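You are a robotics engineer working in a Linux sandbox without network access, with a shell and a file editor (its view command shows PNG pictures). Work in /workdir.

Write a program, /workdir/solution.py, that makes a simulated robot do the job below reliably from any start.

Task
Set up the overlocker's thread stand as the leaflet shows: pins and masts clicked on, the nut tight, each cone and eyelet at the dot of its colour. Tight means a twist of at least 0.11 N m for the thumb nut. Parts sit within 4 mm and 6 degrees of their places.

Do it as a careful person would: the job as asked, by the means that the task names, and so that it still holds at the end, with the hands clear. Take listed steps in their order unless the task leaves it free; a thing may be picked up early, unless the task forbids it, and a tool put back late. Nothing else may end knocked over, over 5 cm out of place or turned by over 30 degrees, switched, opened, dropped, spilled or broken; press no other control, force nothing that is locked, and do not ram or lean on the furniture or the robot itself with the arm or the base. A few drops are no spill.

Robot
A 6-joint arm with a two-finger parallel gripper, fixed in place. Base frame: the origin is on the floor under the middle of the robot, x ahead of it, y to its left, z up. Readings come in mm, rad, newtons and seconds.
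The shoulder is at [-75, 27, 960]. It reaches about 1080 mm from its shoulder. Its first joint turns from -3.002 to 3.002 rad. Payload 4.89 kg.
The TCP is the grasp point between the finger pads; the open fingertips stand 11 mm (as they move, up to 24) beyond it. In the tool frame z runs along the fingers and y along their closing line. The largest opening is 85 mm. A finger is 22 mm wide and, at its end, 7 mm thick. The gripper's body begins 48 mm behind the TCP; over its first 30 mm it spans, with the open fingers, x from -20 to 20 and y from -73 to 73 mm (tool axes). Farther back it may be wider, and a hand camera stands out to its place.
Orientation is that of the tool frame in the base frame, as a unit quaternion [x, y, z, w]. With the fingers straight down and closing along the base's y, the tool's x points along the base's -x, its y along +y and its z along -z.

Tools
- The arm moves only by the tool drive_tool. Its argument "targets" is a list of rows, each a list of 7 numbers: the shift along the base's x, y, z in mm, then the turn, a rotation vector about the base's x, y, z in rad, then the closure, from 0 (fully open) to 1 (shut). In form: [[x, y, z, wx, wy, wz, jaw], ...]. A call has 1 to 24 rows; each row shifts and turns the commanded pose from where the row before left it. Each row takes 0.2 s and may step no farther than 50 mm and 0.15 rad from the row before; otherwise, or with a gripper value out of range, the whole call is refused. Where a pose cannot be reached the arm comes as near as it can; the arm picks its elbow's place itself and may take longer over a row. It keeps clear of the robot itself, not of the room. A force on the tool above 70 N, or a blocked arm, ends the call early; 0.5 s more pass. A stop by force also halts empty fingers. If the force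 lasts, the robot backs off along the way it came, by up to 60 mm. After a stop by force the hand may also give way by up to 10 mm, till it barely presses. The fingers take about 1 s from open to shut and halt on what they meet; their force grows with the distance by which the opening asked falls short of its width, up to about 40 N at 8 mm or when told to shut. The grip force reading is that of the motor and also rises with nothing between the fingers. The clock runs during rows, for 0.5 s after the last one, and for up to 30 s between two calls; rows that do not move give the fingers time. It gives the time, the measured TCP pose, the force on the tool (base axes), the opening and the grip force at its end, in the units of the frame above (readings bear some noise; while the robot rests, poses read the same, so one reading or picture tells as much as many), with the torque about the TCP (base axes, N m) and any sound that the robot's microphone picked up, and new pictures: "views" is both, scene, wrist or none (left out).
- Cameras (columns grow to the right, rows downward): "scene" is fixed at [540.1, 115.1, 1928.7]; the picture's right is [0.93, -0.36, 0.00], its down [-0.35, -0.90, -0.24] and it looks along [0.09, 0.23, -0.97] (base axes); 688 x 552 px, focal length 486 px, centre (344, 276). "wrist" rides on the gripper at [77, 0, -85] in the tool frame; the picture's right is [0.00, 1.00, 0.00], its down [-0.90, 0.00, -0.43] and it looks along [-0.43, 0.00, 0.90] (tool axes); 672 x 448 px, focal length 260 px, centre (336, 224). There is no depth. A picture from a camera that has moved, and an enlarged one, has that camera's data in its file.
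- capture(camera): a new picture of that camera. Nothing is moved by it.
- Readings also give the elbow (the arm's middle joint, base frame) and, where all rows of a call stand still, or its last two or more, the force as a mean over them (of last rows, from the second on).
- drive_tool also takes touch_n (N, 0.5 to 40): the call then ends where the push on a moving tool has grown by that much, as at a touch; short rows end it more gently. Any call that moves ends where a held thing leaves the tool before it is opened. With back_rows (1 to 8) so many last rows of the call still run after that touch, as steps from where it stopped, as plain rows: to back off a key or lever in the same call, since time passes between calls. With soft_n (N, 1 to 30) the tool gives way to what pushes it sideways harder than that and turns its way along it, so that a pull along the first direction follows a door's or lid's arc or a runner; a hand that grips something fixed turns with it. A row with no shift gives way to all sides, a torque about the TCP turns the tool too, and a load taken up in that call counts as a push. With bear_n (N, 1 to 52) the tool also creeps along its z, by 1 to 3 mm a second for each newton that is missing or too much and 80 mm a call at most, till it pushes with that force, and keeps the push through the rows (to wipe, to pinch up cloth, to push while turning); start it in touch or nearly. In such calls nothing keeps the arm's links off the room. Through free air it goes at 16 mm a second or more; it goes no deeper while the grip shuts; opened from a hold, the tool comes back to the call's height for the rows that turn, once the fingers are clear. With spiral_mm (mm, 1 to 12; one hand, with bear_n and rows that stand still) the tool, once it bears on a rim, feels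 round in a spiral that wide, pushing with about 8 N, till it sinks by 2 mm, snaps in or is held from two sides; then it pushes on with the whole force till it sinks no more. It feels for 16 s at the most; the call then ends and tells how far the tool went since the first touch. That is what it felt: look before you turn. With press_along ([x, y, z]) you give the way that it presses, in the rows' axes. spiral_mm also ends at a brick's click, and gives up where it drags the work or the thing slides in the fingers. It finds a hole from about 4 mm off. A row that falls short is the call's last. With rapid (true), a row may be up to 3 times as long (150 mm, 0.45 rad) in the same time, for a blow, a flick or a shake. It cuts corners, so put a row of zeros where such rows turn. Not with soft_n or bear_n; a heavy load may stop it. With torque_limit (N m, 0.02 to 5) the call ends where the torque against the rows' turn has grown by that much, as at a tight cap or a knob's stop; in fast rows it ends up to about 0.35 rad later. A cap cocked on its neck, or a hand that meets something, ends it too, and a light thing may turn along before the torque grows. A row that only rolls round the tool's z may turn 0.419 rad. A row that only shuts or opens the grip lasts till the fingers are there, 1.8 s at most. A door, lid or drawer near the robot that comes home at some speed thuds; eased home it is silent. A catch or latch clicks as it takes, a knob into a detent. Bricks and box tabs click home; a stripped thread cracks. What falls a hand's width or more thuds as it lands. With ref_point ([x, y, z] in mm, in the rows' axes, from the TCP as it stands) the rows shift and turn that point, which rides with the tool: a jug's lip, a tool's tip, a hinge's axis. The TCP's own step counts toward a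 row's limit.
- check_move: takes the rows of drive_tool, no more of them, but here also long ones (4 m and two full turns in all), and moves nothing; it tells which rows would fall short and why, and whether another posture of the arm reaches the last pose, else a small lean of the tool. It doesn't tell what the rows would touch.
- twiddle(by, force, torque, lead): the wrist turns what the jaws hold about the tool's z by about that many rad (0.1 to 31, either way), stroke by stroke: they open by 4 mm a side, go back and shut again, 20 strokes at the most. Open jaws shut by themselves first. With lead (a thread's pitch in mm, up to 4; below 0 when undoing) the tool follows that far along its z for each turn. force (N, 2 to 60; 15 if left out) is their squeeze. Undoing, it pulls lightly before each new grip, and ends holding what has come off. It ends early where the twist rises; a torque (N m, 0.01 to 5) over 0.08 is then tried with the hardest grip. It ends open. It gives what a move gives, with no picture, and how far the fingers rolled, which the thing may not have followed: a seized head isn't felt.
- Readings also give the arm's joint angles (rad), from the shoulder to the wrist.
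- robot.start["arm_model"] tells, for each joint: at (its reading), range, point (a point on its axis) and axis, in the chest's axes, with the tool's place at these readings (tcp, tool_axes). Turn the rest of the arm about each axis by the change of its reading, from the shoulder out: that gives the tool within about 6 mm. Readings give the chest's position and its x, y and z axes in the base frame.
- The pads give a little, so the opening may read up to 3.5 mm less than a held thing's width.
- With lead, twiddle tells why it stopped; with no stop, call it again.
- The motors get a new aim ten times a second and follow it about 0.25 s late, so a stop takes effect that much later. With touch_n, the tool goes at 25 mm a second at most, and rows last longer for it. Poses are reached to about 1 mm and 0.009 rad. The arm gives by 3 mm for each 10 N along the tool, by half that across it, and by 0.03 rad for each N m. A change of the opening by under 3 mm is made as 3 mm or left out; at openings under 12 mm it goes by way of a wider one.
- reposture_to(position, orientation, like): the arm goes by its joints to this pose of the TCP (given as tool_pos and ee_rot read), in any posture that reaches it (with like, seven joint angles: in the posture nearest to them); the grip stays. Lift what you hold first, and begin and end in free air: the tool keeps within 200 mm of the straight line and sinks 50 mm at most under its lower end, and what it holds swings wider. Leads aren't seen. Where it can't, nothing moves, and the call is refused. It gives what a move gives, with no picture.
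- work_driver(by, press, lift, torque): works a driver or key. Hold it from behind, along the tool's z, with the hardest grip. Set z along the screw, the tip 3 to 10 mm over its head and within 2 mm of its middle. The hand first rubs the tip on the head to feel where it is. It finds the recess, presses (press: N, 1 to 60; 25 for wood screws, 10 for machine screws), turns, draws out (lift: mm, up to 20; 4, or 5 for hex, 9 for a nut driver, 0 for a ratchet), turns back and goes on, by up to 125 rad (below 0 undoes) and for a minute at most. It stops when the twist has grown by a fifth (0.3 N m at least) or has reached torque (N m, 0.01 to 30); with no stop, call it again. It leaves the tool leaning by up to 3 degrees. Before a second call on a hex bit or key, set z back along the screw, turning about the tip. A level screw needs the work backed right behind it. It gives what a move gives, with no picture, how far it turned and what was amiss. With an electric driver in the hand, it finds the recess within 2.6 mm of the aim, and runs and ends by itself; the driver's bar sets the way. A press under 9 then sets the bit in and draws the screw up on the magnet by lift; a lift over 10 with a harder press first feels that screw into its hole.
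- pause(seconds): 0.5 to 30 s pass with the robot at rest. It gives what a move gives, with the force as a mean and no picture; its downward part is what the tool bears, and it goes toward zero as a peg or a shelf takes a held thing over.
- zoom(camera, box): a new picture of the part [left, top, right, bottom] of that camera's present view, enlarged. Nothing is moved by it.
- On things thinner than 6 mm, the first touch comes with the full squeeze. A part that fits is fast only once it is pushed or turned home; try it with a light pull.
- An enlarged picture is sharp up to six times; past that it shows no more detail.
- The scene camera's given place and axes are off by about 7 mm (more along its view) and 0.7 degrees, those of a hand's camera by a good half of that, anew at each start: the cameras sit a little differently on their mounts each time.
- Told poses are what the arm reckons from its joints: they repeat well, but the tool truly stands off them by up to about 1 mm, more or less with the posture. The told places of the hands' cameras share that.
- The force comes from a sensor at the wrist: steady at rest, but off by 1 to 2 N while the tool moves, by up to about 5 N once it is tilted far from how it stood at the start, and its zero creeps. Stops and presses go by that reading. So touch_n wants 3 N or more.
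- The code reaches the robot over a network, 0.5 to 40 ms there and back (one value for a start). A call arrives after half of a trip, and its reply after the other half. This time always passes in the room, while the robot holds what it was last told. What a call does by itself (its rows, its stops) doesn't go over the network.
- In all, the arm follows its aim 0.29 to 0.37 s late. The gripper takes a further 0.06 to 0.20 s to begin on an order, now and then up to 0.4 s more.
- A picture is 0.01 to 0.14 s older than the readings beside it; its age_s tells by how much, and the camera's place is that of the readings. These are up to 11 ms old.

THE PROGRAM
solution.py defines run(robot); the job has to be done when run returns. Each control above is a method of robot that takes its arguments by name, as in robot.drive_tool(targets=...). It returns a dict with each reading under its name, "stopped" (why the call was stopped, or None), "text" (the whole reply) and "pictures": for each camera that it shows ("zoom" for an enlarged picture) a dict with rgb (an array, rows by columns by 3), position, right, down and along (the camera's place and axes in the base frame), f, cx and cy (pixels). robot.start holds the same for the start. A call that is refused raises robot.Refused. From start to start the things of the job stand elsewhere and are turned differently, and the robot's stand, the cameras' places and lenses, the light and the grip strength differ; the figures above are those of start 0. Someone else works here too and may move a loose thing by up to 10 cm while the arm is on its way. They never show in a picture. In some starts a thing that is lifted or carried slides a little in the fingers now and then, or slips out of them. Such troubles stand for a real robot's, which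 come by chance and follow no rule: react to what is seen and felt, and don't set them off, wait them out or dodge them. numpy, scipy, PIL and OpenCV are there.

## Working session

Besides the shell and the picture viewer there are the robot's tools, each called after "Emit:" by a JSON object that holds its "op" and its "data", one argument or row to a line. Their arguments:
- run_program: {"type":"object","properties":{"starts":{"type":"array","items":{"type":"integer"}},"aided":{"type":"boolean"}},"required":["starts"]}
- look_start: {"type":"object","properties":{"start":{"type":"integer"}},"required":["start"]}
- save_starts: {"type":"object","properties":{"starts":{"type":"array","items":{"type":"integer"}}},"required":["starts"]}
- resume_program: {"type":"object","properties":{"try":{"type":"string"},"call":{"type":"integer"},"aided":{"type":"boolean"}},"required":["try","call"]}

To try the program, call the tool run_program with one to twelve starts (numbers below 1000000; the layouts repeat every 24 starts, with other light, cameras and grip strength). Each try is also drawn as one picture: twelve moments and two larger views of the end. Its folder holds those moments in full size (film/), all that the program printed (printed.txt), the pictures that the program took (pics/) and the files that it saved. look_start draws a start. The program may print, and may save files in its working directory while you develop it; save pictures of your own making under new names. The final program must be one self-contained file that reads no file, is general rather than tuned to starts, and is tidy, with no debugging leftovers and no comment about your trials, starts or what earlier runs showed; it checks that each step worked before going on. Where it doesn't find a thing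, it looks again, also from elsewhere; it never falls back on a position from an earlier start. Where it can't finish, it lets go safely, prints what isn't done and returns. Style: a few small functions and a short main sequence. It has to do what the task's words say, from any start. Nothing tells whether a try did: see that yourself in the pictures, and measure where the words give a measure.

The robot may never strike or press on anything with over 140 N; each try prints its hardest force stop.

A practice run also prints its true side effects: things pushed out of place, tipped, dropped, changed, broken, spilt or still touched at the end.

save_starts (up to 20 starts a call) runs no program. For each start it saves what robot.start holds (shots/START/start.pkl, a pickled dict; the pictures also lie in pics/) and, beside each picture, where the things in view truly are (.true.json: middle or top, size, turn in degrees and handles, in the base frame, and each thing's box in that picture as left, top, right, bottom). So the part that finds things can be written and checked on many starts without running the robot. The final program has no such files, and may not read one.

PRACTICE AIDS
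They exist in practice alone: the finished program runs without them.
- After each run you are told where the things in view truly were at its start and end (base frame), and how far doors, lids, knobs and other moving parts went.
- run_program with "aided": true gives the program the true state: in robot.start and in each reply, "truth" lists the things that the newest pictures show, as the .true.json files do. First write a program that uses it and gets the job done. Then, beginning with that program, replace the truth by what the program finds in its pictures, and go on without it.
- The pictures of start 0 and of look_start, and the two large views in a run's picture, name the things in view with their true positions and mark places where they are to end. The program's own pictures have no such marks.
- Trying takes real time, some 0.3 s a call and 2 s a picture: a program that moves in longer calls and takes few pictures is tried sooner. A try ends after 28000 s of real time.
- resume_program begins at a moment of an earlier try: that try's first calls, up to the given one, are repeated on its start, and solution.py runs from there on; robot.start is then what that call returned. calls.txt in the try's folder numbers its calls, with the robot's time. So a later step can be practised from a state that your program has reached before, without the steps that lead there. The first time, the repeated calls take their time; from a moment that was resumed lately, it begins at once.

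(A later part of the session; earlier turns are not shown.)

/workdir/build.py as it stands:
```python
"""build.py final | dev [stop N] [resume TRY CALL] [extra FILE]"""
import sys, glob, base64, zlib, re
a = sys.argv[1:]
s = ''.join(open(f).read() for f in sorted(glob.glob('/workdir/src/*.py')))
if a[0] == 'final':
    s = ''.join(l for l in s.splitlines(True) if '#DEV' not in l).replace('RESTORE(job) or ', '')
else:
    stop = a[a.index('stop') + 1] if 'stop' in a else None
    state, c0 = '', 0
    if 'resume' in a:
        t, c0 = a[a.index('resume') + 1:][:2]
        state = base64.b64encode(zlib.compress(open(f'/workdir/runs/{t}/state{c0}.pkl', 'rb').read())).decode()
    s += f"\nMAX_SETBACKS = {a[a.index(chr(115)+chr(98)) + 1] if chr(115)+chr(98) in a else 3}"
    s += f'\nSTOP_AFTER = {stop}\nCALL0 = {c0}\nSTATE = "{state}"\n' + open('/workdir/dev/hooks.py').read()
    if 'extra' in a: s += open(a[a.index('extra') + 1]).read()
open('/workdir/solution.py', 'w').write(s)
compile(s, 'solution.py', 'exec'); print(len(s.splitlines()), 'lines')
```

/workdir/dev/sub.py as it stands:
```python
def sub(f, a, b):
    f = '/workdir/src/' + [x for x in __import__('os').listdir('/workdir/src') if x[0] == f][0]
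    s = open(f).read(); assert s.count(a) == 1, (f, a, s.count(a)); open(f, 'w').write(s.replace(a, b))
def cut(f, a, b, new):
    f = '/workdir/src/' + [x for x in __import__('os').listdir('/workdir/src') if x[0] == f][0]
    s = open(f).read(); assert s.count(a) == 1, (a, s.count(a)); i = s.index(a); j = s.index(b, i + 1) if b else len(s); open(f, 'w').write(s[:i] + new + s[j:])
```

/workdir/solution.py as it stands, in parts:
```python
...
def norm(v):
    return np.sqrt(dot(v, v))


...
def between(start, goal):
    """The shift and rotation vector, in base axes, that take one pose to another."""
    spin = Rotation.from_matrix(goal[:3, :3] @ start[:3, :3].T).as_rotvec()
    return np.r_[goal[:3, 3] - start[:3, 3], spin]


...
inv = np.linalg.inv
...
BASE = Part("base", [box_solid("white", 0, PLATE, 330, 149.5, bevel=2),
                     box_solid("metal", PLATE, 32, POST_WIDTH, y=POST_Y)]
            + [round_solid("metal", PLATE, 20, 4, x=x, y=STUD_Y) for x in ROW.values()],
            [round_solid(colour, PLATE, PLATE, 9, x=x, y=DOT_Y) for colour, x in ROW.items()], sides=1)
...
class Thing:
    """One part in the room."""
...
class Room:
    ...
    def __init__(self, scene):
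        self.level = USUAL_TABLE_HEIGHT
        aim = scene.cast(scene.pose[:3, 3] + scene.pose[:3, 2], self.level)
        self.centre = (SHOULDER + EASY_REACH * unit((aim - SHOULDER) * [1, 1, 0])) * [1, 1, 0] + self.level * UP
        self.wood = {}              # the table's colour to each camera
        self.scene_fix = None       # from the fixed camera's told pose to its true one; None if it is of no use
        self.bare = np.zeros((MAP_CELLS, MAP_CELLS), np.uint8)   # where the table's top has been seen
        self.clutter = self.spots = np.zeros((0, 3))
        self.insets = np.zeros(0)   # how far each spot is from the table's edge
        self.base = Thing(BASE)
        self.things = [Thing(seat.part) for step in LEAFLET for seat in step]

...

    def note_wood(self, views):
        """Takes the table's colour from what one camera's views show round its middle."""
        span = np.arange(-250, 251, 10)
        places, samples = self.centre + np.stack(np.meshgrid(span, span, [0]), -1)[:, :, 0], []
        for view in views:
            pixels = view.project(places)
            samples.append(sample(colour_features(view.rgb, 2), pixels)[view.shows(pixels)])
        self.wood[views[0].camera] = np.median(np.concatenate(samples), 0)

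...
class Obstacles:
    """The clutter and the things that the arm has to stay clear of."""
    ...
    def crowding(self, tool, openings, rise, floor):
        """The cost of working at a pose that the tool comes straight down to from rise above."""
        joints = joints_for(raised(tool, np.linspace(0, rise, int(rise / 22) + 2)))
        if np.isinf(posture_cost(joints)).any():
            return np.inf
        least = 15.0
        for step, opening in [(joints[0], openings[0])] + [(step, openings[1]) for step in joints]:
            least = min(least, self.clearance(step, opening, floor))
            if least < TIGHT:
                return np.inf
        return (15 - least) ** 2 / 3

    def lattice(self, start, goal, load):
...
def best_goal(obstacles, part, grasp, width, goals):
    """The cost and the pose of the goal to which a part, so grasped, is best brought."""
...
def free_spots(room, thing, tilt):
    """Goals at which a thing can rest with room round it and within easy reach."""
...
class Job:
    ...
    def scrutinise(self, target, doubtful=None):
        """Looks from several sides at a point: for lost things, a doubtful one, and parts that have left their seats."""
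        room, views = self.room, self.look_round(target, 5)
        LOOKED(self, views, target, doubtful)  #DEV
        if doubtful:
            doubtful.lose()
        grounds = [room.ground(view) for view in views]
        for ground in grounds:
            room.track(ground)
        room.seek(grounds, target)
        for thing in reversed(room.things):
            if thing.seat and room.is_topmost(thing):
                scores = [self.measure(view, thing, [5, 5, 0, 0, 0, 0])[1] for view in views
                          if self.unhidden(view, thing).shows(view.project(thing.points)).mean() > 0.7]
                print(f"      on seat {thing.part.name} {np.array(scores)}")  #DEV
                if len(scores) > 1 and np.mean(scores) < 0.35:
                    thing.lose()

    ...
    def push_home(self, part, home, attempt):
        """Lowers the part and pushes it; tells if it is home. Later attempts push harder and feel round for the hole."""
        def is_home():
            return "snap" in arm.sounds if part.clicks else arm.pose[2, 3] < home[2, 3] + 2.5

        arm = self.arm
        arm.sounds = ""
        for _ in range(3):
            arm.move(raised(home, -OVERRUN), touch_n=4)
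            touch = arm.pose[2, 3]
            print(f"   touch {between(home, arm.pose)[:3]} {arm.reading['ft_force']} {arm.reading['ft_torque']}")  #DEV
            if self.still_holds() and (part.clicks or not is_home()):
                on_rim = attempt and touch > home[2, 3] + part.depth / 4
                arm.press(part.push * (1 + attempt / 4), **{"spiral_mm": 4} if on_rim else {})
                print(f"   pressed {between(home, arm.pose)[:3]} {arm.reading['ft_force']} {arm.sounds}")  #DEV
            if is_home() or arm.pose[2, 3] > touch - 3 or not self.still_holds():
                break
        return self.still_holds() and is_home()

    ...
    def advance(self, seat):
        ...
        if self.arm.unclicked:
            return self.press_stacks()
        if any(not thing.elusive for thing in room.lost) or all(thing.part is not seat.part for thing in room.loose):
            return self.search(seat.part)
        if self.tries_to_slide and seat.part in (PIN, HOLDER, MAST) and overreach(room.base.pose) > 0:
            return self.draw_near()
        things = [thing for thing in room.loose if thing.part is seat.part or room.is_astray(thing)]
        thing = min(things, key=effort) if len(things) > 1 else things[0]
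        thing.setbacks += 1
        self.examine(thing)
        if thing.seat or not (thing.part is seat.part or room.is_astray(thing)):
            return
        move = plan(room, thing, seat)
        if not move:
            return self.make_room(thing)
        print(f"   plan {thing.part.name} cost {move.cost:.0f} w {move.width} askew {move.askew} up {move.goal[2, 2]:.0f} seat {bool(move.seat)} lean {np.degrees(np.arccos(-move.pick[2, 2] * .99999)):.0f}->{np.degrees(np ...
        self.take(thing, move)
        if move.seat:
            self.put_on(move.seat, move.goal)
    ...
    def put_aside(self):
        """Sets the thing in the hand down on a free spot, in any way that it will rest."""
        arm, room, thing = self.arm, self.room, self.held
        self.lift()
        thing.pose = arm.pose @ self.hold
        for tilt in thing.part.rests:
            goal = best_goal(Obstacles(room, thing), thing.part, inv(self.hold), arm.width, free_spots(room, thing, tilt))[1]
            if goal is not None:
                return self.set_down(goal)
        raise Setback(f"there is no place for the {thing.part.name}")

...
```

```bash
cd /workdir; cat > /tmp/e.py <<'E'
exec(open('/workdir/dev/sub.py').read())
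sub('c','''        self.base = Thing(BASE)
''','''        self.mishaps = []           # the tool's pose at each setback in the work on the present seat
        self.base = Thing(BASE)
''')
sub('c','''    def note_wood(self, views):''','''    def mishaps_at(self, tool):
        """How many setbacks there have been with the tool in about this pose, or over it."""
        return sum(norm(between(tool, mishap) / [40, 40, 200, 0.6, 0.6, 0.6]) < 1 for mishap in self.mishaps)

    def note_wood(self, views):''')
sub('d','''        return (15 - least) ** 2 / 3
''','''        return (15 - least) ** 2 / 3 + 15 * self.room.mishaps_at(tool) ** 2
''')
sub('f','''                setbacks += 1
        return is_done()
''','''                self.room.mishaps.append(self.arm.pose)
                setbacks += 1
        self.room.mishaps.clear()
        return is_done()
''')
E
python3 /tmp/e.py; sed -i 's/r.base=Thing(BASE,st\[.base.\])/&; r.mishaps=getattr(r,"mishaps",[])/' dev/lib.py; python3 build.py final; awk 'length>120{print FILENAME": "FNR": "length}' solution.py; python3 -m pyflakes solution.py 2>&1 | head; python3 - <<'E'
import re,ast
s=open('/workdir/solution.py').read()
t=ast.parse(s); names=set()
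for n in ast.walk(t):
    if isinstance(n,(ast.FunctionDef,ast.ClassDef)): names.add(n.name)
    if isinstance(n,ast.Name) and isinstance(n.ctx,ast.Store): names.add(n.id)
    if isinstance(n,ast.Attribute) and isinstance(n.ctx,ast.Store): names.add(n.attr)
    if isinstance(n,ast.alias): names.add((n.asname or n.name).split('.')[0])
print([n for n in names if len(re.findall(r'\b'+n+r'\b',s))<2])
print(sorted(((n.end_lineno-n.lineno+1,n.name) for n in ast.walk(t) if isinstance(n,ast.FunctionDef)),reverse=True)[:12])
E
```

```text
2173 lines
solution.py: 1727: 121
solution.py: 1922: 121
solution.py: 2095: 125
python3.13: No module named pyflakes
[]
[(34, 'lattice_route'), (30, 'advance'), (29, 'fit_any_way'), (28, 'scores'), (28, 'plan_move'), (27, 'locate'), (24, 'draw_near'), (23, 'put_on'), (23, 'get_bearings'), (23, 'examine'), (22, 'lattice'), (22, '__init__')]
```

```bash
cd /workdir; sed -n '1727p;1922p;2095p' solution.py; cat > /tmp/e.py <<'E'
exec(open('/workdir/dev/sub.py').read())
sub('f','''"""Lowers the part and pushes it; tells if it is home. Later attempts push harder and feel round for the hole."""''','''"""Lowers the part and pushes it; tells if it is home. Later attempts push harder and feel for the hole."""''')
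sub('f','''"""Looks from several sides at a point: for lost things, a doubtful one, and parts that have left their seats."""''','''"""Looks from several sides at a point: for lost things, a doubtful one, and parts that left their seats."""''')
sub('f','''        for tilt in thing.part.rests:
            goal = best_goal(Obstacles(room, thing), thing.part, inv(self.hold), arm.width, free_spots(room, thing, tilt))[1]
''','''        obstacles = Obstacles(room, without=thing)
        for tilt in thing.part.rests:
            _, goal = best_goal(obstacles, thing.part, inv(self.hold), arm.width, free_spots(room, thing, tilt))
''')
E
python3 /tmp/e.py; python3 build.py final; awk 'length>120{print FILENAME": "FNR": "length}' solution.py; cp -r src bak/src_040; python3 build.py dev sb 25
```

```text
        """Looks from several sides at a point: for lost things, a doubtful one, and parts that have left their seats."""
        """Lowers the part and pushes it; tells if it is home. Later attempts push harder and feel round for the hole."""
            goal = best_goal(Obstacles(room, thing), thing.part, inv(self.hold), arm.width, free_spots(room, thing, tilt))[1]
2174 lines
2277 lines
```

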